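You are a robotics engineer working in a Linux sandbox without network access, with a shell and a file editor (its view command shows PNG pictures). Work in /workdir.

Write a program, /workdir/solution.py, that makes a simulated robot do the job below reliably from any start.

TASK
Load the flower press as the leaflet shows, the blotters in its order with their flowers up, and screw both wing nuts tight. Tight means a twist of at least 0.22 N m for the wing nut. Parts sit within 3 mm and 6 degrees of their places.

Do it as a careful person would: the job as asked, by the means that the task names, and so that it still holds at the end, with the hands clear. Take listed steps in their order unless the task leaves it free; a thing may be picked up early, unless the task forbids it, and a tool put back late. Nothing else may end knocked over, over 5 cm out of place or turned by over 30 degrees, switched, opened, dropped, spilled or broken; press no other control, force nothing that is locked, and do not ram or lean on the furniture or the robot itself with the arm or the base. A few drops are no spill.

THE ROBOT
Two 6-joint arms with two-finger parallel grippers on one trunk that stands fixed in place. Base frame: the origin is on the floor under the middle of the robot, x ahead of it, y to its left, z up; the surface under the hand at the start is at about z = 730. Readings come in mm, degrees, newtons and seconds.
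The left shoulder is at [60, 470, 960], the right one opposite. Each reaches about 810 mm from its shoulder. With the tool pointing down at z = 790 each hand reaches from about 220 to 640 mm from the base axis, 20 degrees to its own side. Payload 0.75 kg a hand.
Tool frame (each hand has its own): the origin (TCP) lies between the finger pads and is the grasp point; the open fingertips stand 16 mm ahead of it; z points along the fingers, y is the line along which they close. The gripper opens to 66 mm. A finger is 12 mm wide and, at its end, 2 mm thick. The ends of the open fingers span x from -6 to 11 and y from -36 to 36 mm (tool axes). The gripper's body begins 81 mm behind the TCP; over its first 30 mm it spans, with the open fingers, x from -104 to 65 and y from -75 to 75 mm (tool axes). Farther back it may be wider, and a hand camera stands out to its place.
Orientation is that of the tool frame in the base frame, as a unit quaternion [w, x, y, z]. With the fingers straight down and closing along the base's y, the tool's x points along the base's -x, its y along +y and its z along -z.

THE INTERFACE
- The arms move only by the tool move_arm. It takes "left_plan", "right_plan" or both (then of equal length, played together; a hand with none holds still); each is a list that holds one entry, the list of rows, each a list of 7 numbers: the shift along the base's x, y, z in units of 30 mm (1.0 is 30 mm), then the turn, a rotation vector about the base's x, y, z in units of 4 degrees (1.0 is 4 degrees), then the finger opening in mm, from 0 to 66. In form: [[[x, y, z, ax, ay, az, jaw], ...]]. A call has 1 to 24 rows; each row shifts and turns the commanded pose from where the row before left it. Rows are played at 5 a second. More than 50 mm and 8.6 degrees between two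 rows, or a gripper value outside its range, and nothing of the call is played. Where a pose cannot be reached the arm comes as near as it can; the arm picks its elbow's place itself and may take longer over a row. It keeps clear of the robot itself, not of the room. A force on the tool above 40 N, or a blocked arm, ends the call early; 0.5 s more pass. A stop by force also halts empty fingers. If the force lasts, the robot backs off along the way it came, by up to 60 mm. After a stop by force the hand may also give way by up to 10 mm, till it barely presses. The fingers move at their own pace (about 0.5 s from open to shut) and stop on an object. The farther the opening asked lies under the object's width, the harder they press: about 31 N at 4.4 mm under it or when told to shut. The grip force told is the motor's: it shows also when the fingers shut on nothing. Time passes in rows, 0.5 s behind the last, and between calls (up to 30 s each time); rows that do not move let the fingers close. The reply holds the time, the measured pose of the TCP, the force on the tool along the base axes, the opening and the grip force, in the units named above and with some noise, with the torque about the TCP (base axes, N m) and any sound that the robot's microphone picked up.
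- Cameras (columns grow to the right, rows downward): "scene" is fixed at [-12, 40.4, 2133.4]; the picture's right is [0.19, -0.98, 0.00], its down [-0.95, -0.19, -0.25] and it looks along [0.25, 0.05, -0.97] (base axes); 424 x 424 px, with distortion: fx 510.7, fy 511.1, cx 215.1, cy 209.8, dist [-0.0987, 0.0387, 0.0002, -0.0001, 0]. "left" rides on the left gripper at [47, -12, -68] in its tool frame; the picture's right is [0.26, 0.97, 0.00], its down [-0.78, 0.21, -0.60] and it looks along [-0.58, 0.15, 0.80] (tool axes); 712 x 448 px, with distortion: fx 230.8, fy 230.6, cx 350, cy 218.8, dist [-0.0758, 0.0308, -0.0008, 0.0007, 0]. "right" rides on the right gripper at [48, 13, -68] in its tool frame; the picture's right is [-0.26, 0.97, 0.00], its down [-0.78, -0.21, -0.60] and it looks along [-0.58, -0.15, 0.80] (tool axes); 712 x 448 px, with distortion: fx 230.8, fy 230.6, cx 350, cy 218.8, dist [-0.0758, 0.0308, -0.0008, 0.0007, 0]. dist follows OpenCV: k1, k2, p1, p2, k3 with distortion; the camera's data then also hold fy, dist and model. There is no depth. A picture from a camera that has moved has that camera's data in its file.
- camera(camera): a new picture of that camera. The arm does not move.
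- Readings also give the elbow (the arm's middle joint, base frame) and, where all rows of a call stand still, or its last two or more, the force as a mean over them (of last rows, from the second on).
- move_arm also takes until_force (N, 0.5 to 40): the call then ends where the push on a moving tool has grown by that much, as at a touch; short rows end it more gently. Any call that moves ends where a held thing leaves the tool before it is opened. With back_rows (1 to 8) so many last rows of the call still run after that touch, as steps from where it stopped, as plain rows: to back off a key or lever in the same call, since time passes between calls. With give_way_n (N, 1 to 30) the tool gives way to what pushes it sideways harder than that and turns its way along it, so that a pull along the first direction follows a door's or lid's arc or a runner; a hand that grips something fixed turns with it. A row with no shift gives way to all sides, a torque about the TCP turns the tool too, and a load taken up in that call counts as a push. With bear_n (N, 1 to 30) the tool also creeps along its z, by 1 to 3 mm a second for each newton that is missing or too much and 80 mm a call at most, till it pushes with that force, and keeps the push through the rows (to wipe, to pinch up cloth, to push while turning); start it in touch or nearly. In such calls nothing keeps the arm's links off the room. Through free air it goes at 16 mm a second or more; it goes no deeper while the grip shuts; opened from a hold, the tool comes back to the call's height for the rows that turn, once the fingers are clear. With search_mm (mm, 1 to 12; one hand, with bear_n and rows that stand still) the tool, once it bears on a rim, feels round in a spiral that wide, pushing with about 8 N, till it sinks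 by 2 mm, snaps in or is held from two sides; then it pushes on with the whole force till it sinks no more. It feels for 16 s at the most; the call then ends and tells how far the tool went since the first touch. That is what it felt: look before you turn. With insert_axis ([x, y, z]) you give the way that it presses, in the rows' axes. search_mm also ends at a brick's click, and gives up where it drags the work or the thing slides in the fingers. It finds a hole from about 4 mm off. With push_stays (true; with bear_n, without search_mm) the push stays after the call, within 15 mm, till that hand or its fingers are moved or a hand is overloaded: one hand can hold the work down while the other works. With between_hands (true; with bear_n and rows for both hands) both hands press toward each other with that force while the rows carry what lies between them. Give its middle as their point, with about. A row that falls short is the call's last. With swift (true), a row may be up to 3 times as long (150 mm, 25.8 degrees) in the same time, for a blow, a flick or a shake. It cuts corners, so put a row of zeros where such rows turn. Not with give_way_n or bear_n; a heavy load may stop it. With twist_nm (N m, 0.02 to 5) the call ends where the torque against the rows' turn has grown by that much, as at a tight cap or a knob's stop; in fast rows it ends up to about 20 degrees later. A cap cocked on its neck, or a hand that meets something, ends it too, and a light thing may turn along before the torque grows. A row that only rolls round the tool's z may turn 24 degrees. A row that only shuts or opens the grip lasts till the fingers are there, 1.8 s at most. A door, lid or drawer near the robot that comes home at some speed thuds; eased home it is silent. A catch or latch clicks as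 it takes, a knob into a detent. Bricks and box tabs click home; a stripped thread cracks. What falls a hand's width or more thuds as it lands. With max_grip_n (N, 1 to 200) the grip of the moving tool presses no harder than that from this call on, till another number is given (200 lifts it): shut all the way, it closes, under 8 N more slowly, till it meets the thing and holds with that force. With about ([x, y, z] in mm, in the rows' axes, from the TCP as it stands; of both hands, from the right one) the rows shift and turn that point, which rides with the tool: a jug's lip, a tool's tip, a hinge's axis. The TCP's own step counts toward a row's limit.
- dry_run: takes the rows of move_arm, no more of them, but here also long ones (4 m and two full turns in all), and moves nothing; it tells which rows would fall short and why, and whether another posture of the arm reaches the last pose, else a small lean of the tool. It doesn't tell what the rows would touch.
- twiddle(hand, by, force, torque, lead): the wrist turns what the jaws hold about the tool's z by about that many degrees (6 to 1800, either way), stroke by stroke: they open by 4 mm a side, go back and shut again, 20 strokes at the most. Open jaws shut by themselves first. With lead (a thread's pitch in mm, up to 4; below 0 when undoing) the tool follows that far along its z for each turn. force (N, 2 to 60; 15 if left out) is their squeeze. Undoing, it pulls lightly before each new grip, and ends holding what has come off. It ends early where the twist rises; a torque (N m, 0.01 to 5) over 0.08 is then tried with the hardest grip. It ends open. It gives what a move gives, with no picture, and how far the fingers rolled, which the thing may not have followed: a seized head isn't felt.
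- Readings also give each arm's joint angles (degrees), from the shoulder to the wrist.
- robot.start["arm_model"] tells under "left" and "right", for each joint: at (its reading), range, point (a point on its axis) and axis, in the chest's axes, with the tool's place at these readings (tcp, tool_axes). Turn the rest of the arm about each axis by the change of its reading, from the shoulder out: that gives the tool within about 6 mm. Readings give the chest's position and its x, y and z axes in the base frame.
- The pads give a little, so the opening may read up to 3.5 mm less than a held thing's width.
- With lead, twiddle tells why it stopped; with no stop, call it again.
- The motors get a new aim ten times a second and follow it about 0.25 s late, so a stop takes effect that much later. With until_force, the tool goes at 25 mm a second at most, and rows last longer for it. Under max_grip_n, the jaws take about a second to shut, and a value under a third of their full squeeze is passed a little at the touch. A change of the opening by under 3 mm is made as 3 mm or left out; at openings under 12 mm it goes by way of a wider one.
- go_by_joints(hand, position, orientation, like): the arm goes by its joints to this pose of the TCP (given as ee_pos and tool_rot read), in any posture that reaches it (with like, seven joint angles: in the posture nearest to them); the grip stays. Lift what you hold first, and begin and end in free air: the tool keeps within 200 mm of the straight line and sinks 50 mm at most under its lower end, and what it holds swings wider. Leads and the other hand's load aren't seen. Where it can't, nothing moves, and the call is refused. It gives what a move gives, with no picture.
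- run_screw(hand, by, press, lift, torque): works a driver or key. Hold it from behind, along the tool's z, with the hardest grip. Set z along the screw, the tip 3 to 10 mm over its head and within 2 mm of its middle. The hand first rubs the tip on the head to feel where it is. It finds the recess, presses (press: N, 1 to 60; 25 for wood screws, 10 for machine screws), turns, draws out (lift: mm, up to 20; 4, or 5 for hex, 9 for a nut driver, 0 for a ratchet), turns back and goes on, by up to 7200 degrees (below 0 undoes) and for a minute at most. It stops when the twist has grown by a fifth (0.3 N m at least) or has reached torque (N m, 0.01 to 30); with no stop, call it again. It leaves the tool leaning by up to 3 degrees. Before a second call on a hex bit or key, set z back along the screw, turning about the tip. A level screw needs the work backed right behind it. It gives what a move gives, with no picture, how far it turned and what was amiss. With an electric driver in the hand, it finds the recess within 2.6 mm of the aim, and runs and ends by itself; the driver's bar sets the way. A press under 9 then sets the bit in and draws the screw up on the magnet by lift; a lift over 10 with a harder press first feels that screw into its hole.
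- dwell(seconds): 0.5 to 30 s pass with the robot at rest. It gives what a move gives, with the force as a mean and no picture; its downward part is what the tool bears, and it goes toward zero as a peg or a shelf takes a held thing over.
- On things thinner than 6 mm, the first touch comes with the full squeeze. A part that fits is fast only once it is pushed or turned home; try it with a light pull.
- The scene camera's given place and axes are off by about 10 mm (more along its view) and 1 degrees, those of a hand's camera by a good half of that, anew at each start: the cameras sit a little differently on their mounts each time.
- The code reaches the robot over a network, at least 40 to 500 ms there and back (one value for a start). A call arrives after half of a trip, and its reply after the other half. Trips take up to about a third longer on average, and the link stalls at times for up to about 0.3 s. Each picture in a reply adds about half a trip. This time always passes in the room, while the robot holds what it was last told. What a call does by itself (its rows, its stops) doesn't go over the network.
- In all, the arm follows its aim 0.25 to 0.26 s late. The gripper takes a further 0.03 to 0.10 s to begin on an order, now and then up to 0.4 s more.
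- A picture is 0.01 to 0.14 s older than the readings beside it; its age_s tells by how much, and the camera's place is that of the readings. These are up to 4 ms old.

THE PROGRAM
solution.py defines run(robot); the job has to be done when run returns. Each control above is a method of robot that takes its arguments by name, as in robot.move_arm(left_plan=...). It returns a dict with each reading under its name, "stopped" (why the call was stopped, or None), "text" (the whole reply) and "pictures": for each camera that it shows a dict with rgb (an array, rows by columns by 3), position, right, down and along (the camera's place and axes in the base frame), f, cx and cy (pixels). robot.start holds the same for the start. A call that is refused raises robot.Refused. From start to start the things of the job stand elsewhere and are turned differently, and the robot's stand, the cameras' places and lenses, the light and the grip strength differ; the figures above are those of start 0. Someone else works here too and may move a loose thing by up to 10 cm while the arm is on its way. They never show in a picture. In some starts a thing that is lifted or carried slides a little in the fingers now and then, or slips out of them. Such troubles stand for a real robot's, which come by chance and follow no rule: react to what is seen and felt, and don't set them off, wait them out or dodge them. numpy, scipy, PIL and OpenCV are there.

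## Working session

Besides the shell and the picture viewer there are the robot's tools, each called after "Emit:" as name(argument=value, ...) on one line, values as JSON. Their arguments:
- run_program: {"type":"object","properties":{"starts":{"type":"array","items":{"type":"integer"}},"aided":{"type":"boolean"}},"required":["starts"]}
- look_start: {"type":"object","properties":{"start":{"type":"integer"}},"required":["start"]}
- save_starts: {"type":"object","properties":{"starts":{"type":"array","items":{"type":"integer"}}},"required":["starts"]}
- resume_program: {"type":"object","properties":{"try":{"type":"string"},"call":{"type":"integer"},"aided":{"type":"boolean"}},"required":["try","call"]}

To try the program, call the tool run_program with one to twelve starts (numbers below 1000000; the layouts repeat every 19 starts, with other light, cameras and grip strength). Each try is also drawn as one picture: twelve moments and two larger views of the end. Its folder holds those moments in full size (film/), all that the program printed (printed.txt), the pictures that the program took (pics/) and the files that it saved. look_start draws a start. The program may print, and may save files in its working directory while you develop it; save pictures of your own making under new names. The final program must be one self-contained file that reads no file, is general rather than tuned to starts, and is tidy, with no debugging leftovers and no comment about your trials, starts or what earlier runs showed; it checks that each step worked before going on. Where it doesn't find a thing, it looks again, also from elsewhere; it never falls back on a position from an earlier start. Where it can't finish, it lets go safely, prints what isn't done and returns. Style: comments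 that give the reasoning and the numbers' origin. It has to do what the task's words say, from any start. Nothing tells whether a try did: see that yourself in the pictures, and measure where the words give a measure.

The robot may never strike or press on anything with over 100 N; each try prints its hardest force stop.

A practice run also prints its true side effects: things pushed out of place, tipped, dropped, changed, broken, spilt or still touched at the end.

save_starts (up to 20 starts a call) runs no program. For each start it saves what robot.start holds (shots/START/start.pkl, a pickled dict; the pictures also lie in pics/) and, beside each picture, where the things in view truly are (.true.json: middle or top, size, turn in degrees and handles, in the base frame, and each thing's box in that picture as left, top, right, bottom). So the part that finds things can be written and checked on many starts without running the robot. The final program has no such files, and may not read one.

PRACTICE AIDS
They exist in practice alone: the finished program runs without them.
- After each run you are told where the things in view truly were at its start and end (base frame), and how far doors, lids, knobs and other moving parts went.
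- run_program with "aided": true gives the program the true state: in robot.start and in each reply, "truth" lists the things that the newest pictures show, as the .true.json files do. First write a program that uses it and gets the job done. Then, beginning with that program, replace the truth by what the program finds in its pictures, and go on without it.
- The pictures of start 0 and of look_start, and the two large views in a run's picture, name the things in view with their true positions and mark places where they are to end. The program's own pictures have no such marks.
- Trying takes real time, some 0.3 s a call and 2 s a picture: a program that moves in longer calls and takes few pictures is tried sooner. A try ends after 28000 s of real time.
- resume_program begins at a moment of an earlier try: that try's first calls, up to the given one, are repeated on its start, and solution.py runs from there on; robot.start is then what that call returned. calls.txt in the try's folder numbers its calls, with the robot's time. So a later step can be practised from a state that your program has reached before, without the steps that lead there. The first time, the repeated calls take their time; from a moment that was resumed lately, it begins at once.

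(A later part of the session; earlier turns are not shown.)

```bash
cd /workdir; ls; ls src dev; wc -l src/*; cat build.sh; cat src/35_calib.py
```

```text
__pycache__
build.sh
dev
pics
runs
shots
solution.py
src
start0
tmp
dev:
calls.py
ed.py
harness.py
kin.py
lg.sh
lib.py
main.py
mishap.py
mock.py
nutcheck.py
old
plot.py
tight.py

src:
10_geom.py
20_vision.py
25_mat.py
30_chain.py
35_calib.py
40_arm.py
45_room.py
50_parts.py
52_overview.py
55_leaflet.py
60_bench.py
70_stack.py
72_nuts.py
74_press.py
76_screw.py
90_run.py
   106 src/10_geom.py
   321 src/20_vision.py
    95 src/25_mat.py
    60 src/30_chain.py
    97 src/35_calib.py
   285 src/40_arm.py
    74 src/45_room.py
   231 src/50_parts.py
   117 src/52_overview.py
    57 src/55_leaflet.py
   298 src/60_bench.py
   180 src/70_stack.py
   224 src/72_nuts.py
    75 src/74_press.py
   117 src/76_screw.py
    32 src/90_run.py
  2369 total
#!/bin/bash
# build.sh            : final solution.py (src without #DEV lines)
# build.sh dev files  : src + harness + dev files
cd /workdir
if [ $# -eq 0 ]; then cat src/*.py | grep -v '#DEV' > solution.py; else cat src/*.py dev/harness.py "$@" > solution.py; fi
python3 -m py_compile solution.py && wc -l solution.py
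# ---------------------------------------------------------------- where a hand truly is

# The fingers as their camera sees them, in the tool's frame (measured in its pictures): the end is
# a 9.7 mm edge, and from there the finger widens and thickens towards the gripper's body.
TIP_Z = 15.0
TIP_X = (-1.7, 7.9)
TIP_THICK = 1.95


def finger_outline(side, opening, length):
    """A finger's silhouette as four corners: back along the inner face, the end's two, back along the outside."""
    inner = np.array([TIP_X[0], side * opening / 2, TIP_Z])
    outer = np.array([TIP_X[1], side * (opening / 2 + TIP_THICK), TIP_Z])
    return np.array([inner + length * np.array([-0.352, side * 0.099, -1]), inner, outer,
                     outer + length * np.array([0.205, side * 0.446, -1])])


class Fingers(Body):
    """The two fingers; their frame is the tool's."""

    def __init__(self, opening, cov):
        super().__init__(np.eye(4), cov)
        self.opening = opening

    def edges(self, eye):
        edges = []
        for side in (-1, 1):
            near, far = finger_outline(side, self.opening, 3), finger_outline(side, self.opening, 32)
            end = far[1] + np.outer([0.25, 0.75], EX) * (TIP_X[1] - TIP_X[0])
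            edges += [segment("finger", near[0], far[0], -side * EY, 1.5),
                      segment("finger", near[3], far[3], [0.5, side * 0.5, 0.3], 1.5),
                      segment("finger", end[0], end[1], -side * EY, 0.8)]
        return edges


MOUNT_DOUBT = spread(6, 0.6)  # how differently a hand camera sits on its mount
UNMODELLED = spread(0.35, 0.1)  # what a calibration leaves over: bending, and the readings' rounding


def measure_mount(pictures, opening, nominal):
    """The camera's pose in the tool's frame, and its covariance, from where the fingers show."""
    views = [View(picture) for picture in pictures]
    for view in views:
        view.T, view.cov = nominal, FIXED
    to_tool, to_camera = lever(-nominal[:3, 3]), lever(nominal[:3, 3])
    fingers = Fingers(opening, to_tool @ MOUNT_DOUBT @ to_tool.T)
    cov = len(views) * np.linalg.inv(fit(views, [fingers], (30, 20, 14, 10, 6, 4, 3))[-6:, -6:])
    cov = cov + spread(0.3, 0.3)  # the outline above is no more exact than that
    return inv(fingers.T) @ nominal, to_camera @ cov @ to_camera.T


class Calibration:
    """The true pose of a hand as  base @ forward(readings + offsets),  and of its camera as  tool @ mount.

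    The 18 unknowns are fitted to all pictures that locked on the mat; the mount also to the fingers.
    """

    def __init__(self, chain, base, mount, mount_cov):
        self.chain = chain
        self.offsets, self.base, self.mount = np.zeros(6), base, mount
        self.first = base, mount
        self.prior_weight = np.zeros((18, 18))
        self.prior_weight[:6, :6] = np.diag(1 / np.array([2, 2, 2, 4, 3, 3]) ** 2)  # "2 to 6 degrees" in all
        # The fixed camera is off by 10 mm and a degree, which makes some 25 mm on the table.
        self.prior_weight[6:12, 6:12] = np.linalg.inv(spread([30, 30, 6], [0.5, 0.5, 2]))
        self.prior_weight[12:, 12:] = np.linalg.inv(mount_cov)
        self.cov = np.linalg.inv(self.prior_weight)
        self.sightings = []

    def camera(self, q):
        """The camera's pose at these readings, and its step for a step of each unknown."""
        tool, jacobian = self.chain.forward(q + self.offsets)
        tool = self.base @ tool
        T = tool @ self.mount
        return T, np.hstack([lever(T[:3, 3] - tool[:3, 3]) @ both_axes(self.base) @ jacobian,
                             lever(T[:3, 3] - self.base[:3, 3]), both_axes(tool)])

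    def add(self, sightings):
        """Take in what pictures gave, (readings, camera pose, information), and fit again."""
        for q, T, information in sightings:
            self.sightings.append((q, T, information @ np.linalg.inv(np.eye(6) + UNMODELLED @ information)))
        for _ in range(4 if len(self.sightings) < 6 else 1):
            H = self.prior_weight.copy()
            slope = H @ np.r_[self.offsets, gap(self.base, self.first[0]), gap(self.mount, self.first[1])]
            for readings, seen, weight in self.sightings[:10] + self.sightings[10:][-70:]:
                predicted, jacobian = self.camera(readings)
                error = gap(predicted, seen)
                if len(self.sightings) >= 6:  # enough of them to outvote a bad one
                    weight = weight / (1 + error @ weight @ error / 20)
                H += jacobian.T @ weight @ jacobian
                slope += jacobian.T @ weight @ error
            step = -np.linalg.solve(H, slope)
            self.offsets = self.offsets + step[:6]
            self.base, self.mount = moved(self.base, step[6:12]), moved(self.mount, step[12:])
        self.cov = np.linalg.inv(H)
```

```bash
cd /workdir; cat src/00_doc.py src/10_geom.py src/20_vision.py src/25_mat.py src/30_chain.py
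```

```text
from functools import partial
from itertools import product

import cv2
import numpy as np

HANDS = ("left", "right")
EX, EY, EZ = np.eye(3)
DOWN = np.diag([-1.0, 1.0, -1.0])  # fingers straight down, closing along the base's y


# ---------------------------------------------------------------- geometry (mm and degrees)

def rot(vec):
    """Rotation matrix of a rotation vector."""
    return cv2.Rodrigues(np.radians(np.asarray(vec, float)))[0]


def rotvec(R):
    """Rotation vector of a matrix; OpenCV rounds tiny turns to zero, so those go by the sine."""
    sine = np.array([R[2, 1] - R[1, 2], R[0, 2] - R[2, 0], R[1, 0] - R[0, 1]]) / 2
    if np.trace(R[:3, :3]) > 2.9999:
        return np.degrees(sine)
    return np.degrees(cv2.Rodrigues(np.ascontiguousarray(R[:3, :3]))[0].ravel())


def pose(R=np.eye(3), p=(0, 0, 0)):
    T = np.eye(4)
    T[:3, :3], T[:3, 3] = R, p
    return T


def inv(T):
    return pose(T[:3, :3].T, -T[:3, :3].T @ T[:3, 3])


def apply(T, points):
    return np.asarray(points, float) @ T[:3, :3].T + T[:3, 3]


def moved(T, step):
    """T shifted by step[:3] and turned about its own origin by step[3:], in the outer axes."""
    return pose(rot(step[3:]) @ T[:3, :3], T[:3, 3] + step[:3])


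def shifted(T, shift):
    return pose(T[:3, :3], T[:3, 3] + shift)


def gap(T, origin):
    """The step that takes origin to T: moved(origin, gap(T, origin)) is T."""
    return np.r_[T[:3, 3] - origin[:3, 3], rotvec(T[:3, :3] @ origin[:3, :3].T)]


def unit(v):
    return v / (np.linalg.norm(v, axis=-1, keepdims=True) + 1e-12)


def norm(v):
    return float(np.linalg.norm(v))


def wrap(angle, period=360.0):
    return (angle + period / 2) % period - period / 2


def heading(v):
    return float(np.degrees(np.arctan2(v[1], v[0])))


def angle_between(a, b):
    return float(np.degrees(np.arccos(np.clip(unit(a) @ unit(b), -1, 1))))


def nearest_rotation(M):
    u, _, vt = np.linalg.svd(np.asarray(M, float))
    return u @ vt


def from_quaternion(q):
    w, v = q[0], np.array(q[1:], float)
    return rot(unit(v) * 2 * np.degrees(np.arctan2(norm(v), w)))


def to_quaternion(R):
    half = np.radians(rotvec(R)) / 2
    return [float(np.cos(norm(half))), *map(float, unit(half) * np.sin(norm(half)))]


def spread(shift, turn):
    """Covariance of a pose from the deviations of its shift and its turn."""
    return np.diag(np.r_[np.broadcast_to(shift, 3), np.broadcast_to(turn, 3)].astype(float) ** 2)


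def lever(arm):
    """How a step of a pose shows as a step of a point that rides on it, arm away."""
    x, y, z = np.radians(arm)
    A = np.eye(6)
    A[:3, 3:] = [[0, z, -y], [-z, 0, x], [y, -x, 0]]
    return A


def both_axes(R):
    return np.kron(np.eye(2), R[:3, :3])


# ---------------------------------------------------------------- pictures and edge fitting

def balanced(rgb):
    """The picture without its colour cast: scaled so that the mat has red 0.65 and blue 0.73 of its green."""
    c = rgb[::4, ::4].reshape(-1, 3)
    mat = c[(c[:, 1] > 1.25 * c[:, 0] + 3) & (c[:, 1] > 1.1 * c[:, 2])]
    if len(mat) < 500:
        return rgb
    gain = np.float32([0.65, 1, 0.73] / np.median(mat / mat[:, 1:2], 0))
    clipped = np.clip((rgb - 215) / 40, 0, 1)  # what is overexposed stays white
    return rgb * (gain + np.maximum(1 - gain, 0) * clipped)


def greenness(c):
    """About 0.25 on the mat in any light, 0.05 or less on everything that lies on it."""
    return (c[..., 1] - np.maximum(c[..., 0], c[..., 2])) / (c[..., 1] + 10)


def is_green(c):
    return greenness(c) > 0.15


def is_solid(c):
    return (greenness(c) < 0.10) & (c.max(-1) > 60)


def is_dark(c):
    return (c.max(-1) < 105) & (np.ptp(c, axis=-1) < 0.3 * c.max(-1) + 4)


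def blueness(c):
    """Blue over green: under 0.45 for brass, 0.5 to 0.7 for wood, 0.73 for the mat and over 0.78 for steel."""
    return c[..., 2] / (c[..., 1] + 1)


def is_brass(c):
    return (blueness(c) < 0.45) & (c[..., 0] > c[..., 1])


def is_glint(c):
    """Brass that mirrors a lamp: as bright in green as in red, which sunlit wood is not."""
    return (c[..., 1] > 190) & (abs(c[..., 0] - c[..., 1]) < 0.15 * c[..., 1]) & (blueness(c) < 0.9)


# For each kind of edge: whether the colours just inside and just outside of it fit.
# Beside a thing the mat may be less green than elsewhere: it has a sheen, and the thing shades it.
EDGE_TESTS = {
    "solid": lambda a, b: (is_solid(a) | (greenness(a) < 0)) & (greenness(b) > np.maximum(greenness(a) + 0.1, 0.06)),
    "mat": lambda a, b: is_green(a) & is_solid(b),
    "finger": lambda a, b: is_dark(a) & (b.max(-1) > a.max(-1) + 25),
    "any": lambda a, b: is_solid(a),
    "steel": lambda a, b: ~is_green(a) & (blueness(a) > 0.72) & (is_green(b) | (blueness(b) < blueness(a) - 0.08)),
    "brass": lambda a, b: np.where(is_glint(a), a[..., 1] > b[..., 1] + 35,
                                   (blueness(a) < 0.55) & (blueness(b) > blueness(a) + 0.12)),
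}


FIXED = spread(1e-3, 1e-3)  # the covariance of a pose that a fit is to leave alone


class View:
    """A picture, with the pose T of its camera and that pose's covariance."""

    def __init__(self, picture):
        self.rgb = balanced(np.asarray(picture["rgb"], np.float32))
        self.smooth = cv2.GaussianBlur(self.rgb, (0, 0), 0.7)
        axes = np.c_[picture["right"], picture["down"], picture["along"]]
        self.T = pose(nearest_rotation(axes), picture["position"])
        self.cov = spread(10, 4)
        self.focal = np.array([picture["f"], picture.get("fy", picture["f"])])
        self.centre = np.array([picture["cx"], picture["cy"]])
        self.dist = np.array(picture.get("dist", np.zeros(5)), float)
        self.size = np.array(self.rgb.shape[1::-1])
        self.screens = []  # what blocks the view: (its body or None, inward normals of its cone of sight, its top)

    @property
    def eye(self):
        return self.T[:3, 3]

    def add_screen(self, corners, owner=None):
        """Note a convex thing, given by its corners, as hiding what lies behind it."""
        rays = unit((corners - self.eye) @ self.T[:3, :3])
        normals = np.array([unit(np.cross(a, b)) for a in rays for b in rays if a @ b < 1 - 1e-9])
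        self.screens.append((owner, normals[(normals @ rays.T).min(1) > -1e-9], corners[:, 2].max()))

    def shows(self, points, owner=None):
        """Which points lie in the picture and at least a degree clear of what blocks the view."""
        free = self.inside(self.project(points), 3)
        rays = unit((points - self.eye) @ self.T[:3, :3])
        for body, normals, top in self.screens:
            if body is None or body is not owner:
                free &= ((rays @ normals.T).min(-1) < -0.017) | (points[..., 2] > top - 1)
        return free

    def project(self, points, T=None):
        """Pixels of points; those behind the camera land far outside the picture."""
        T = self.T if T is None else T
        local = (points - T[:3, 3]) @ T[:3, :3]
        xy = local[..., :2] / np.maximum(local[..., 2:], 1e-3)
        xy = np.where(local[..., 2:] > 1, np.clip(xy, -5, 5), 5)
        x, y = xy[..., 0], xy[..., 1]
        k1, k2, p1, p2, k3 = self.dist
        r2 = x * x + y * y
        radial = 1 + r2 * (k1 + r2 * (k2 + r2 * k3))
        u = x * radial + 2 * p1 * x * y + p2 * (r2 + 2 * x * x)
        v = y * radial + 2 * p2 * x * y + p1 * (r2 + 2 * y * y)
        return np.stack([u, v], -1) * self.focal + self.centre

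    def ground(self, pixel, height):
        """The point at a height that a pixel shows."""
        K = np.array([[self.focal[0], 0, self.centre[0]], [0, self.focal[1], self.centre[1]], [0, 0, 1]])
        ray = self.T[:3, :3] @ np.r_[cv2.undistortPoints(np.array([[pixel]], float), K, self.dist)[0, 0], 1]
        return self.eye + ray * (height - self.eye[2]) / ray[2]

    def inside(self, pixels, margin=2):
        return ((pixels >= margin) & (pixels <= self.size - 1 - margin)).all(-1)

    def sample(self, pixels, image=None):
        """Interpolated values at an array of pixels of any shape."""
        image = self.smooth if image is None else image
        flat = np.asarray(pixels, np.float32).reshape(-1, 2)
        rows = np.zeros((len(flat) // 1024 + 1, 1024, 2), np.float32)  # remap wants a map under 32k a side
        rows.reshape(-1, 2)[:len(flat)] = np.clip(flat, -10, 5000)
        values = cv2.remap(image, rows, None, cv2.INTER_LINEAR, borderMode=cv2.BORDER_REPLICATE)
        return values.reshape(-1, *image.shape[2:])[:len(flat)].reshape(pixels.shape[:-1] + image.shape[2:])

    def find_edges(self, kind, pixels, normals, reach):
        """Search along each normal for an edge of this kind: (offset in pixels, found)."""
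        t = np.arange(-reach - 3, reach + 3.1, 0.5)
        line = pixels[:, None] + normals[:, None] * t[None, :, None]
        if kind == "line":
            # The grid is faint, so average along it; a line is a ridge in the red, on green.
            along = (normals[:, ::-1] * [1, -1])[:, None]
            colours = np.mean([self.sample(line + along * k) for k in (-3, -1.5, 0, 1.5, 3)], 0)
            level = colours[..., 0] + colours[..., 1] + colours[..., 2]
            sides = level[:, 1:-11], level[:, 11:-1]
            strength = level[:, 6:-6] - (sides[0] + sides[1]) / 2
            fits = is_green(colours[:, :-12]) & is_green(colours[:, 12:])
            fits &= level[:, 6:-6] - np.maximum(*sides) > 0.012 * level[:, 6:-6] + 2
        else:
            colours = self.sample(line)
            strength = np.linalg.norm(colours[:, 7:-5] - colours[:, 5:-7], axis=2)
            fits = EDGE_TESTS[kind](colours[:, :-12], colours[:, 12:]) & (strength > 5)
        t = t[6:-6]
        peak = np.zeros_like(fits)
        peak[:, 1:-1] = (strength[:, 1:-1] >= strength[:, :-2]) & (strength[:, 1:-1] >= strength[:, 2:])
        score = np.where(fits & peak, strength, 0) * np.exp(-0.5 * (t / reach) ** 2)
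        best, rows = np.clip(score.argmax(1), 1, len(t) - 2), np.arange(len(pixels))
        before, at, after = (strength[rows, best + k] for k in (-1, 0, 1))
        fraction = np.clip((before - after) / np.minimum(2 * (before - 2 * at + after), -1e-6), -1, 1)
        offset = t[best] + fraction / 2
        return offset, (score[rows, best] > 0) & self.inside(pixels + normals * offset[:, None], 3)


def segment(kind, start, end, outward, step):
    """Samples of a straight edge: (kind, points, tangents, outward directions)."""
    start, end = np.array(start, float), np.array(end, float)
    count = max(2, int(norm(end - start) / step))
    points = start + (np.arange(count)[:, None] + 0.5) / count * (end - start)
    return kind, points, np.tile(unit(end - start), (count, 1)), np.tile(np.array(outward, float), (count, 1))


def box(x, y, z):
    return np.array([[a, b, c] for a in x for b in y for c in z], float)


def box_corners(half, low, high):
    return box((-half[0], half[0]), (-half[1], half[1]), (low, high))


def ring(count):
    angles = (np.arange(count) + 0.5) * 2 * np.pi / count
    return np.c_[np.cos(angles), np.sin(angles), np.zeros(count)]


def circle(kind, centre, radius, count):
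    radial = ring(count)
    return kind, np.array(centre, float) + radius * radial, np.cross(EZ, radial), radial


def box_outline(kind, half, low, high, eye, step):
    """Silhouette of an upright box seen from above: the lower edge of a side that shows, else the upper."""
    edges = []
    for axis in (0, 1):
        for side in (-1, 1):
            outward, along = side * np.eye(3)[axis], np.eye(3)[1 - axis] * (half[1 - axis] - 2)
            middle = outward * half[axis] + EZ * (low if eye[axis] * side > half[axis] else high)
            edges.append(segment(kind, middle - along, middle + along, outward, step))
    return edges


def silhouette(kind, solids, eye, step):
    """The outline of convex solids, each given by its corners, without the parts that overlap."""
    sight = unit(np.vstack(solids).mean(0) - eye)
    across = unit(np.cross(sight, np.eye(3)[abs(sight).argmin()]))
    plane, distance = np.c_[across, np.cross(sight, across)], norm(solids[0][0] - eye)

    def flat(points):
        return (distance * (points - eye) @ plane / ((points - eye) @ sight)[:, None]).astype(np.float32)

    hulls = [solid[cv2.convexHull(flat(solid), returnPoints=False)[:, 0]] for solid in solids]
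    outlines, edges = [flat(hull) for hull in hulls], []
    for k, hull in enumerate(hulls):
        sides = np.roll(hull, -1, 0) - hull
        lengths = np.linalg.norm(np.roll(outlines[k], -1, 0) - outlines[k], axis=1)
        run = np.arange(step / 2, lengths.sum(), step)
        index = np.searchsorted(np.cumsum(lengths), run)
        points = hull[index] + sides[index] * (1 - (np.cumsum(lengths)[index] - run) / lengths[index])[:, None]
        outward = unit(np.cross(sides[index], points - eye))
        outward *= np.sign(((points - solids[k].mean(0)) * outward).sum(1))[:, None]
        bare = [all(cv2.pointPolygonTest(outline, tuple(map(float, spot)), True) < -1
                    for j, outline in enumerate(outlines) if j != k) for spot in flat(points)]
        edges.append((kind, points[bare], unit(sides[index])[bare], outward[bare]))
    return edges


def cylinder(radius, low, high, count=32):
    return np.vstack([radius * ring(count) + z * EZ for z in (low, high)])


class Body:
    """A rigid thing with a pose T, that pose's covariance, and edges(eye) in its own frame."""

    def __init__(self, T, cov=FIXED):
        self.T, self.cov = T, cov
        self.seen = self.expected = 0  # edge samples that the last fit matched, and had in view

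    @property
    def place(self):
        return self.T[:3, 3]

    @property
    def share(self):
        return self.seen / max(self.expected, 1)

    def edges(self, eye):
        raise NotImplementedError


def match_edges(view, body, reach):
    """Pair the body's edge samples with edges in the picture: (points, pixels, normals), samples in view."""
    edges = body.edges(apply(inv(body.T), view.eye))
    eye, matches, in_view = inv(body.T) @ view.T, [], 0
    for kind in sorted({edge[0] for edge in edges}):
        points, tangents, outward = (np.vstack([e[k] for e in edges if e[0] == kind]) for k in (1, 2, 3))
        pixels = view.project(points, eye)
        normals = unit(view.project(points + 0.1 * tangents, eye) - pixels)[:, ::-1] * [1, -1]
        normals *= np.sign(((view.project(points + 0.1 * outward, eye) - pixels) * normals).sum(1))[:, None]
        keep = view.shows(apply(body.T, points), body)
        if keep.any():
            points, pixels, normals = points[keep], pixels[keep], normals[keep]
            offset, found = view.find_edges(kind, pixels, normals, reach)
            matches.append((points[found], (pixels + normals * offset[:, None])[found], normals[found]))
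            in_view += keep.sum()
    if not matches:
        return (np.zeros((0, 3)), np.zeros((0, 2)), np.zeros((0, 2))), 0
    return tuple(np.vstack([m[k] for m in matches]) for k in range(3)), in_view


def fit(views, bodies, reaches):
    """Adjust the poses of views and bodies to the edges in the pictures, searching ever closer.

    The poses and covariances at the call are the priors. Covariances are left as they are;
    the information matrix of the result is returned, views first.
    """
    items = list(views) + list(bodies)
    priors = [item.T.copy() for item in items]
    prior_weight = np.zeros((6 * len(items),) * 2)
    for k, item in enumerate(items):
        prior_weight[6 * k:6 * k + 6, 6 * k:6 * k + 6] = np.linalg.inv(item.cov)
    for reach in reaches:
        pairs = [(i, len(views) + j, *match_edges(view, body, reach))
                 for i, view in enumerate(views) for j, body in enumerate(bodies)]
        for _ in range(3):
            H = prior_weight.copy()
            slope = prior_weight @ np.concatenate([gap(item.T, prior) for item, prior in zip(items, priors)])
            for body in bodies:
                body.seen = body.expected = 0
            for i, j, (points, pixels, normals), in_view in pairs:
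                view, body = items[i], items[j]
                body.expected += in_view
                if not len(points):
                    continue
                world = apply(body.T, points)
                probes = world + 0.01 * np.r_[np.zeros((1, 3)), np.eye(3)][:, None]
                errors = ((view.project(probes) - pixels) * normals).sum(-1)
                error, gradient = errors[0], (errors[1:] - errors[0]).T / 0.01
                jacobian = np.hstack([-gradient, -np.radians(np.cross(world - view.eye, gradient)),
                                      gradient, np.radians(np.cross(world - body.T[:3, 3], gradient))])
                # Edges are found to 0.2 px, but neighbours err alike: count each as 0.6 px.
                weight = 1 / (1 + (error / max(0.7, reach / 4)) ** 2) ** 2 / max(0.6, reach / 6) ** 2
                index = np.r_[6 * i:6 * i + 6, 6 * j:6 * j + 6]
                H[np.ix_(index, index)] += jacobian.T @ (weight[:, None] * jacobian)
                slope[index] += jacobian.T @ (weight * error)
                body.seen += int((abs(error) < 1).sum())
            for item, step in zip(items, -np.linalg.solve(H, slope).reshape(-1, 6)):
                item.T = moved(item.T, step)
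    return H


def refit(views, body, reaches, cov):
    """Fit a body to pictures whose poses stay as they are."""
    known, body.cov = [view.cov for view in views], cov
    for view in views:
        view.cov = FIXED
    fit(views, [body], reaches)
    for view, view_cov in zip(views, known):
        view.cov = view_cov


def fit_from(body, starts, see, enough):
    """Fit a body by see() from one pose after another, till that share of its edges is found. It keeps the best fit."""
    fits = []
    for body.T in starts:
        see()
        fits.append((body.share, body.seen, body.expected, body.T))
        if body.share > enough:
            break
    _, body.seen, body.expected, body.T = max(fits, key=lambda found: found[0])


# ---------------------------------------------------------------- the mat
# Everything from here on is reckoned in the mat's frame: origin in the middle of its top, x across
# it away from the robot, y along it. Its printed grid tells a hand camera's pose to about 0.3 mm,
# where the arm's own readings are off by several millimetres and degrees.

TABLE_Z = 730.0
MAT_HALF = np.array([170.0, 410.0])
MAT_THICK = 9.0
LOW_THINGS = 10.0  # the sheets lie on blocks this high
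BAR_TOP = 8.0  # and the washers on bars


class MatRim(Body):
    def edges(self, eye):
        return box_outline("mat", MAT_HALF, -MAT_THICK, 0, eye, 10)


class MatGrid(Body):
    """Lines every 50 mm; across the mat only every other one, and the last, prints clearly."""

    def edges(self, eye):
        return ([segment("line", [x, -400, 0], [x, 400, 0], EX, 8) for x in range(-150, 151, 50)]
                + [segment("line", [-150, y, 0], [150, y, 0], EY, 8) for y in (-400, *range(-350, 351, 100), 400)])


RIM, GRID = MatRim(np.eye(4)), MatGrid(np.eye(4))


def floor_at(points, margin=0):
    """The height of the mat, taken larger by a margin, or beside it of the table."""
    return np.where((abs(points[..., :2]) < MAT_HALF + margin).all(-1), 0, -MAT_THICK)


def level_grid(half, step, height):
    """Points of a level grid about the origin: rows along x, columns along y."""
    x, y = (np.arange(-h, h + step / 2, step) for h in half)
    return np.stack(np.broadcast_arrays(x[:, None], y[None, :], float(height)), -1)


def find_mat(view):
    """The mat's pose in the base frame from the fixed camera: the greenest rectangle of its size."""
    step, best = 5, (0.0, None)
    for yaw in range(-30, 31, 2):
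        frame = pose(rot(EZ * yaw), [450, 0, TABLE_Z + MAT_THICK])
        points = apply(frame, level_grid((500, 800), step, 0))
        pixels = view.project(points)
        colours = view.sample(pixels)
        # The dark arms may hide a part of it, so they count neither way.
        votes = (is_green(colours) - 0.3 * (is_solid(colours) & ~is_dark(colours))) * view.inside(pixels)
        score = cv2.blur(votes, tuple(int(2 * h / step) for h in MAT_HALF[::-1]), borderType=cv2.BORDER_CONSTANT)
        if score.max() > best[0]:
            best = score.max(), pose(frame[:3, :3], points[np.unravel_index(score.argmax(), score.shape)])
    return best[1]


def aim_at_rim(view, span):
    """Turn a view, by up to span degrees about each axis, to where green ends along the mat's rim."""
    edges = RIM.edges(view.eye)
    points, outward = (np.vstack([edge[k] for edge in edges])[::2] for k in (1, 3))
    probes = np.stack([points - 9 * outward, points + 12 * outward])
    votes = is_green(view.smooth).astype(np.float32) - (is_solid(view.smooth) & ~is_dark(view.smooth))
    votes = cv2.GaussianBlur(votes, (0, 0), 2.5)

    def score(T):
        pixels = view.project(probes, T)
        within, beyond = view.sample(pixels, votes) * view.inside(pixels)
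        return (np.maximum(within, 0) * np.maximum(-beyond, 0)).sum()

    angles = np.arange(-span, span + 0.1, 1.5)
    view.T = max((moved(view.T, np.array([0, 0, 0, a, b, c])) for a in angles for b in angles for c in angles),
                 key=score)


def lock_on_mat(view):
    """Fit a view to the mat. Returns the information that the picture adds, or None if it doesn't fit."""
    prior, prior_weight = view.T, np.linalg.inv(view.cov)
    variances = np.diag(view.cov)
    doubt = np.sqrt(variances[3:].max() + np.degrees(1 / view.eye[2]) ** 2 * variances[:2].max())  # degrees
    if doubt > 0.8:  # too unsure to tell one grid line from the next (they are 6 to 20 degrees apart)
        aim_at_rim(view, min(3 * doubt, 10.5))
        fit([view], [RIM], (14, 10, 6, 4))
    information = fit([view], [GRID, RIM], (7, 4, 2.5))[:6, :6]
    surprise = gap(view.T, prior)
    needed = 15
    if doubt > 0.8:  # a false lock finds only a fifth of the grid that lies bare
        samples = np.vstack([edge[1] for edge in GRID.edges(view.eye)])
        needed = max(needed, 0.4 * is_green(view.sample(view.project(samples[view.shows(samples)]))).sum())
    view.dbg=(GRID.seen,needed,round(surprise @ prior_weight @ surprise),surprise,'%.2f'%doubt) #DEV
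    if GRID.seen < needed or surprise @ prior_weight @ surprise > 150:
        view.T = prior
        return None
    view.cov = np.linalg.inv(information)
    return information - prior_weight


# ---------------------------------------------------------------- one arm's geometry

def turn_between(axis, u, v):
    """The turn about axis that takes u towards v."""
    return float(np.degrees(np.arctan2(axis @ np.cross(u, v), u @ v - (axis @ u) * (axis @ v))))


class Chain:
    """Kinematics from arm_model: base turn, shoulder, elbow and a wrist whose three axes meet."""

    def __init__(self, start, hand):
        model = start["arm_model"][hand]
        self.used = [k for k, axis in enumerate(model["axis"]) if norm(axis) > 0.5]
        chest = pose(nearest_rotation(np.transpose(start["chest axes"])), start["chest position"])
        self.home = np.array(model["at"], float)[self.used]
        self.limits = np.array(model["range"], float)[self.used]
        self.points = apply(chest, np.array(model["point"])[self.used])
        self.axes = unit(np.array(model["axis"])[self.used] @ chest[:3, :3].T)
        self.tool = chest @ pose(nearest_rotation(np.transpose(model["tool_axes"])), model["tcp"])
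        self.shoulder, elbow, wrist = self.points[[1, 2, 4]]
        self.upper, self.fore = elbow - self.shoulder, wrist - elbow
        self.wrist_in_tool = apply(inv(self.tool), wrist)
        self.spin = -np.sign(self.axes[5] @ self.tool[:3, 2])  # the two arms count their last joint oppositely

    def forward(self, q):
        """The tool's pose, and its step for a degree of each joint."""
        T, axes, points = np.eye(4), [], []
        for axis, point, angle in zip(self.axes, self.points, q - self.home):
            axes.append(T[:3, :3] @ axis)
            points.append(apply(T, point))
            R = rot(axis * angle)
            T = T @ pose(R, point - R @ point)
        T = T @ self.tool
        return T, np.vstack([np.radians(np.cross(axes, T[:3, 3] - np.array(points))).T, np.transpose(axes)])

    def stretch(self, T):
        """How far the wrist is from the shoulder."""
        return norm(apply(T, self.wrist_in_tool) - self.shoulder)

    def inverse(self, T):
        """Joint angles for a pose, elbow up and wrist bent down; beyond reach the arm is straight."""
        a, wrist = self.axes, apply(T, self.wrist_in_tool) - self.shoulder
        upper, fore = norm(self.upper), norm(self.fore)
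        bend = np.degrees(np.arccos(np.clip((wrist @ wrist - upper ** 2 - fore ** 2) / (2 * upper * fore), -1, 1)))
        bend_now = turn_between(a[2], self.upper, self.fore)
        d2 = np.sign(bend_now) * bend - bend_now
        d0 = turn_between(a[0], self.upper + self.fore, wrist)
        d1 = turn_between(a[1], self.upper + rot(a[2] * d2) @ self.fore, rot(-a[0] * d0) @ wrist)
        rest = (rot(a[0] * d0) @ rot(a[1] * d1) @ rot(a[2] * d2)).T @ T[:3, :3] @ self.tool[:3, :3].T
        pitch_now = turn_between(a[4], a[3], a[5])
        d4 = np.sign(pitch_now) * angle_between(a[3], rest @ a[5]) - pitch_now
        d3 = turn_between(a[3], rot(a[4] * d4) @ a[5], rest @ a[5])
        d5 = turn_between(a[5], a[4], (rot(a[3] * d3) @ rot(a[4] * d4)).T @ rest @ a[4])
        q = wrap(self.home + [d0, d1, d2, d3, d4, d5])
        if bend > 5:  # the model's figures are rounded, so its axes meet only to 0.1 mm
            reached, jacobian = self.forward(q)
            q = q + np.linalg.solve(jacobian.T @ jacobian + 1e-3 * np.eye(6), jacobian.T @ gap(T, reached))
        return q

cat: src/00_doc.py: No such file or directory
```

```bash
cd /workdir; cat src/40_arm.py src/45_room.py
```

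```text
# ---------------------------------------------------------------- moving an arm

OPEN = 66.0
MAX_STRETCH = 588.0  # of 606 mm from shoulder to wrist; a straighter elbow is too soft and too jumpy
SPARE = np.array([6, 1.5, 6, 6, 6, 6])  # degrees kept from the joints' ends; the shoulder's limits a far, low reach
GIVE = 0.25  # degrees by which the shoulder and the elbow yield to a newton metre


class Trouble(Exception):
    """A step didn't go as planned."""


class Arm:
    """One arm, moved in the mat's frame; its aim leads each joint by what friction will hold back."""

    def __init__(self, robot, hand, base):
        start = robot.start
        self.robot, self.hand = robot, hand
        self.side = 1 if hand == "left" else -1
        self.chain = Chain(start, hand)
        self.nominal_mount = inv(self.chain.tool) @ View(start["pictures"][hand]).T
        self.mount_samples = []
        self.calibration = Calibration(self.chain, base, self.nominal_mount, MOUNT_DOUBT)
        self.calibrated = False
        self.base = base  # the calibration's, corrected to agree with the newest picture
        self.command = pose(DOWN, start[f"{hand}_ee_pos"])
        self.jaw, self.squeeze = OPEN, None
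        self.held = None
        self.adrift = True  # whether the robot's commanded pose may differ from self.command
        self.read(start)

    # ---- where it is

    def read(self, reply):
        """Joint angles come in tenths of a degree; the tool's position tells them more finely."""
        q = np.array(reply[f"{self.hand}_joint angles"], float)[self.chain.used]
        T, jacobian = self.chain.forward(q)
        J = jacobian[:3]
        self.q = q + J.T @ np.linalg.solve(J @ J.T + 4 * np.eye(3), reply[f"{self.hand}_ee_pos"] - T[:3, 3])
        self.opening = float(reply[f"{self.hand}_opening"])
        self.reply = reply

    def tool_at(self, q):
        return self.base @ self.chain.forward(q + self.calibration.offsets)[0]

    @property
    def tool(self):
        return self.tool_at(self.q)

    @property
    def jacobian(self):
        return both_axes(self.base) @ self.chain.forward(self.q + self.calibration.offsets)[1]

    @property
    def shoulder(self):
        return apply(self.base, self.chain.shoulder)

    def joints_for(self, T):
        return self.chain.inverse(inv(self.base) @ T) - self.calibration.offsets

    def wound(self, T=None):
        """How far the last joint is wound back from its middle, now or in a pose; screwing in unwinds it."""
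        return self.chain.spin * (self.q if T is None else self.joints_for(T))[5]

    def stretch(self, T):
        return self.chain.stretch(inv(self.base) @ T)

    def reaches(self, T, stretch=MAX_STRETCH):
        """Whether a pose lies well within the arm's range, with the wrist bent clear of its singularity."""
        q = self.joints_for(T)
        low, high = self.chain.limits.T
        return bool(self.stretch(T) < stretch and q[4] > 15 and (q > low + SPARE).all() and (q < high - SPARE).all())

    # ---- moving

    def send(self, rows, **options):
        """Play rows. Returns why they ended early, or None."""
        for k in range(0, len(rows), 24):
            plan = [[float(value) for value in row] for row in rows[k:k + 24]]
            reply = self.robot.move_arm(**{f"{self.hand}_plan": [plan]}, **options)
            self.read(reply)
            self.jaw = plan[-1][6]
            why = reply["stopped"] or ("out of reach" if "out of reach" in reply["text"] else None)
            if why:  # the robot then starts afresh from where the arm is
                self.command, self.adrift = self.chain.forward(self.q)[0], True
                return why
        return None

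    def restate(self):
        """Tell the robot the commanded pose outright: rows are relative, and a stop shifts their origin."""
        like = np.zeros(7)
        like[self.chain.used] = self.q
        self.read(self.robot.go_by_joints(hand=self.hand, position=self.command[:3, 3].tolist(),
                                          orientation=to_quaternion(self.command[:3, :3]), like=like.tolist()))
        self.adrift = False

    def rows_to(self, aim, jaw):
        """Rows that take the command to these joint angles; one may go 50 mm and 8.6 degrees."""
        target = self.chain.forward(aim)[0]
        step, self.command = gap(target, self.command), target
        pieces = int(max(norm(step[:3]) / 48, norm(step[3:]) / 8.4)) + 1
        return [[*(step[:3] / 30 / pieces), *(step[3:] / 4 / pieces), self.jaw if jaw is None else jaw]] * pieces

    def lag(self, q, travel):
        """By how many degrees each joint trails its aim after this much travel one way.

        That is its sag under the arm's weight, and its play, which friction gives it; both were fitted to
        commands against readings, and grow with the levers. An idle joint is aimed amid its play, where it sticks.
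        """
        T, jacobian = self.chain.forward(q)
        reach = norm((apply(T, self.chain.wrist_in_tool) - self.chain.shoulder)[:2])
        sag = np.array([0, -0.00237 * reach, -0.0015 * abs(np.degrees(jacobian[2, 2])), 0, 0, 0])
        play = np.array([0.13, 0.00175 * reach, 0.42, 0.19, 0.19, 0.19])
        return sag + play * np.clip(travel / 0.08, -1, 1)

    def follow(self, path, jaw=None):
        """Take the joints along a path, a row for each point."""
        rows, travel, last = [], np.zeros(6), self.q
        for q in path:
            travel, last = np.where(travel * (q - last) >= 0, travel, 0) + q - last, q
            rows += self.rows_to(q + self.lag(q, travel), jaw)
        why = self.send(rows)
        if why:
            raise Trouble(f"the {self.hand} arm was stopped: {why}")

    def eased(self, q, end, speed):
        """The shares of the way from q to end that rows reach, easing in and out, at up to speed mm a row."""
        stages = [self.tool_at(q + share * (end - q)) for share in np.linspace(0, 1, 5)]
        steps = [gap(a, b) for a, b in zip(stages, stages[1:])]
        count = int(1.5 * sum(max(norm(step[:3]) / speed, norm(step[3:]) / 8) for step in steps)) + 2
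        s = np.arange(1, count + 1) / count
        return s * s * (3 - 2 * s)

    def line(self, q, goal, speed=40):
        """A path that takes the TCP straight to a pose. Turning as the joints would keeps the wrist in its range."""
        here, end = self.tool_at(q)[:3, 3], self.joints_for(goal)
        return [self.joints_for(pose(self.tool_at(q + k * (end - q))[:3, :3], here + k * (goal[:3, 3] - here)))
                for k in self.eased(q, end, speed)]

    def swing(self, q, end, bow):
        """A path that turns the joints evenly, and so never leaves the reach; midway it bows up and in by bow mm."""
        middle = self.tool_at((q + end) / 2)
        inward = unit((self.shoulder - middle[:3, 3]) * [1, 1, 0])
        aside = self.joints_for(shifted(middle, bow * (EZ + 0.6 * inward))) - (q + end) / 2
        return [q + k * (end - q) + 4 * k * (1 - k) * aside for k in self.eased(q, end, 45)]

    def move(self, *goals, speed=40, jaw=None):
        """Move straight to each pose in turn."""
        path = [self.q]
        for goal in goals:
            path += self.line(path[-1], goal, speed)
        self.follow(path[1:], jaw)

    def settle(self, goal, tolerance, at=None, tries=8, dipping=False):
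        """Correct from the readings till the tool is within a tolerance (mm and degrees, six values).

        The tolerance holds at the point at, which rides with the tool. Every move lands about
        a millimetre off at random, so a fine tolerance takes a few tries. With dipping, an error
        along the arc of dip() counts as one of height alone.
        """
        scale = lever(np.zeros(3) if at is None else at - goal[:3, 3])
        if dipping:
            arc = scale @ self.jacobian[:, 1]
            scale = scale - np.outer(arc * [1, 1, 0, 1, 1, 1] / arc[2], scale[2])
        scale = scale / np.array(tolerance)[:, None]
        for _ in range(tries):
            error = scale @ gap(goal, self.tool)
            if norm(error) < 1:
                return
            jacobian = scale @ self.jacobian
            turn = np.linalg.solve(jacobian.T @ jacobian + np.eye(6), jacobian.T @ error)
            self.follow([self.q + k * turn for k in ((0.5, 0.85, 1) if norm(turn) > 0.8 else (1,))])

    def lowered(self, q, depth):
        """These joint angles with the shoulder turned so that the tool is so much lower."""
        return q - np.eye(6)[1] * depth / self.chain.forward(q + self.calibration.offsets)[1][2, 1]

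    def above(self, T, height):
        """The pose from which dip(height) leads to T."""
        return self.tool_at(self.lowered(self.joints_for(T), -height))

    def dip(self, depth):
        """Lower the tool by the shoulder alone: friction holds the other joints, so the aim stays true."""
        count = int(abs(depth) / 2) + 2
        self.follow([self.lowered(self.q, depth * (k + 1) / count) for k in range(count)])

    def bearing(self, push):
        """Rows that press straight down with about so many newtons. With none, each joint's aim lies amid its play."""
        down = -self.jacobian[2] * [0, 1, 1, 0, 0, 0]
        aim = self.q + self.lag(self.q, down * (push > 0)) + GIVE * push * np.degrees(down) / 1000
        return self.rows_to((aim + self.chain.inverse(self.command)) / 2, None) + self.rows_to(aim, None)

    def bear(self, push):
        self.send(self.bearing(push))

    def roll(self, angle, pace, **options):
        """Turn about the tool's own axis, at up to pace degrees a row. Returns why it ended early, or None."""
        count = int(abs(angle) / pace) + 1
        axis, self.command = self.command[:3, 2], self.command @ pose(rot(EZ * angle))
        return self.send([[0, 0, 0, *(axis * angle / count / 4), self.jaw]] * count, **options)

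    def grip(self, jaw, squeeze=None):
        """Open or shut the fingers, pressing with no more than squeeze newtons.

        The arm first stops pushing: a joint on the verge of slipping would be set off by the jolt.
        """
        options = {} if squeeze in (None, self.squeeze) else {"max_grip_n": squeeze}
        self.squeeze = squeeze or self.squeeze
        self.send(self.bearing(0) + [[0, 0, 0, 0, 0, 0, jaw]], **options)

    # ---- looking

    def snapshot(self):
        return self.robot.camera(camera=self.hand)["pictures"][self.hand]

    def still_snapshot(self):
        """A picture at rest. It also tells the mount that the robot reckons with: that links a
        picture's pose to joint angles, which the camera's reply doesn't give."""
        self.send([[0, 0, 0, 0, 0, 0, self.jaw]] * 3)
        picture = self.snapshot()
        self.mount_samples.append(inv(self.chain.forward(self.q)[0]) @ View(picture).T)
        mean = np.mean(self.mount_samples, 0)
        self.nominal_mount = pose(nearest_rotation(mean[:3, :3]), mean[:3, 3])
        return picture

    def locate(self, picture, doubt=UNMODELLED):
        """A picture as a view, locked on the mat if its grid shows; also its joint angles, and what it tells."""
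        view, calibration = View(picture), self.calibration
        q = self.chain.inverse(view.T @ inv(self.nominal_mount))
        view.T, jacobian = calibration.camera(q)
        view.cov = jacobian @ calibration.cov @ jacobian.T + doubt
        tool = view.T @ inv(calibration.mount)
        for side in (-1, 1):
            view.add_screen(apply(tool, finger_outline(side, self.opening, 80)))
        if self.held:
            self.held.T = tool @ self.held.in_hand
            view.add_screen(self.held.corners(), self.held)
        return view, q, lock_on_mat(view)

    def look(self, picture=None):
        """A new view; it also corrects the arm's idea of itself."""
        view, q, information = self.locate(picture or self.snapshot())
        view.locked = information is not None
        if view.locked:
            self.calibration.add([(q, view.T, information)])
        self.base = view.T @ inv(self.chain.forward(q + self.calibration.offsets)[0] @ self.calibration.mount)
        if picture is None:
            self.q = q
        if self.held:
            self.held.T = self.tool @ self.held.in_hand
        return view

    def calibrate(self, pictures):
        """Start the calibration from pictures of the mat taken with open, empty fingers.

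        The guess for the base may be 70 mm off, and a lock reaches some 40; so guesses round it are tried too.
        """
        base, mount = self.base, measure_mount(pictures, self.opening, self.nominal_mount)
        for shift in [np.zeros(3), *(45 * ring(8))]:
            self.calibration = Calibration(self.chain, shifted(base, shift), *mount)
            if sum(self.look(picture).locked for picture in pictures) >= len(pictures) / 2:
                break
        else:
            self.base, self.calibration = base, Calibration(self.chain, base, *mount)
            raise Trouble(f"the {self.hand} camera doesn't find the mat")
        # The first locks had little to go by: do each again, loosely tied to what all of them gave.
        again = [found for found in (self.locate(picture, spread(1.5, 0.5)) for picture in pictures)
                 if found[2] is not None]
        self.calibration.sightings = []
        self.calibration.add([(q, view.T, information) for view, q, information in again])
        self.base, self.calibrated = self.calibration.base, True
        return [view for view, _, _ in again]

    def viewpoint(self, target, distance, yaw=0.0):
        """A pose with the target in the clear upper part of the picture, as upright as the reach allows."""
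        away = unit((target - self.shoulder) * [1, 1, 0])
        sight = rot(EY * -12) @ EZ  # in the tool's frame; the fingertips hide what lies beyond 30 degrees
        for lean in range(0, 61, 3):
            R = rot(np.cross(away, EZ) * lean) @ rot(EZ * yaw) @ DOWN
            T = pose(R, target - R @ (self.calibration.mount[:3, 3] + distance * sight))
            if self.reaches(T, MAX_STRETCH - 15):
                return T
        return None


# ---------------------------------------------------------------- room for the hand

# The gripper behind its fingers, in the tool's frame, as the other hand's camera shows it.
HAND_BODY = [box((-24, 24), (-77, 77), (-102, -75)),  # the fingers' rail
             box((20, 66), (-28, 28), (-97, -70)),  # the camera
             box((-118, -20), (-25, 25), (-142, -95)),  # the block opposite it
             box((-42, 42), (-42, 42), (-225, -100))]  # the wrist
HAND_FACES = unit(np.array([EX, EY, EZ, [-1, 0, 0.37], [1, 0, 0.28], [0, 1, 0.45], [0, -1, 0.45]]))
PLATFORM = box((-300, 178), (-700, 700), (600, 835))  # what dry_run keeps the hand out of, in the base frame
SAFE_Z = 105.0  # hand and load pass over the bolts, the nuts on them and the robot's platform at this height
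PAD_X = sum(TIP_X) / 2  # the middle of a fingertip


def hand_solids(opening):
    """Two fingers, then the rest of the gripper, as corners of convex solids."""
    sections = (((-2, 8), 2, 16), ((-21, 22), 25, -35), ((-31, 29), 31, -56), ((-24, 24), 31, -78))
    return [np.vstack([box(x, side * (opening / 2 + np.array([0, thick])), [z]) for x, thick, z in sections])
            for side in (-1, 1)] + HAND_BODY


def clearance(T, opening, obstacles):
    """A lower bound for the gap between the gripper and some boxes, or the low things all over the mat."""
    solids = [apply(T, solid) for solid in hand_solids(opening)]
    faces = HAND_FACES @ T[:3, :3].T
    axes = unit(np.vstack([faces, np.eye(3), np.cross(faces[:, None], np.eye(3)).reshape(-1, 3)]))
    others = np.array(obstacles) @ axes.T
    gaps = [np.maximum(own.min(0) - others.max(1), others.min(1) - own.max(0)).max(1).min()
            for own in (solid @ axes.T for solid in solids)]
    return min(*gaps, *(solid[:, 2].min() - LOW_THINGS for solid in solids[2:]))


def before_leaflet(T, opening):
    """Whether the gripper stays in front of the leaflet, which may lean back from just behind the mat."""
    points = apply(T, np.vstack(hand_solids(opening)))
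    return (points[:, 0] < MAT_HALF[0] + 13 + 0.5 * points[:, 2]).all()


def lowest(T, load=None):
    """The height of the lowest point of the gripper and of a part that it holds."""
    return apply(T, np.vstack(hand_solids(OPEN) + ([apply(load.in_hand, load.extent())] if load else [])))[:, 2].min()


def aloft(T, load=None):
    """The pose above T from which the hand can travel."""
    return shifted(T, max(0, SAFE_Z - lowest(T, load)) * EZ)


def off_platform(arm, T, opening):
    """Whether the robot lets the hand go to a pose: it judges its platform by the readings, not the true pose."""
    return clearance(arm.chain.forward(arm.joints_for(T))[0], opening, [PLATFORM]) > 3


def has_room(arm, T, opening, obstacles):
    """Whether an arm can come down to a pose."""
    return (clearance(T, opening, obstacles) > 3 and before_leaflet(T, opening)
            and arm.reaches(T) and arm.reaches(aloft(T), MAX_STRETCH + 10) and off_platform(arm, T, opening))


def grasp(point, camera_side, depth, lean=0, tilt=0):
    """The tool's pose with a point between its pads, depth mm behind the fingertips.

    The hand has its camera on the given side, leans towards that side by lean and across it by tilt.
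    """
    x = unit(camera_side * [1, 1, 0])
    R = np.c_[x, np.cross(-EZ, x), -EZ] @ rot(EX * tilt) @ rot(EY * -lean)
    return pose(R, point - R @ [PAD_X, 0, TIP_Z - depth])


def tips_over(T, opening, floor):
    """T raised, if need be, till the fingertips are just clear of a floor."""
    tips = box(TIP_X, (-opening / 2, opening / 2), [TIP_Z + 1])
    return shifted(T, max(0, floor + 0.3 - apply(T, tips)[:, 2].min()) * EZ)
```

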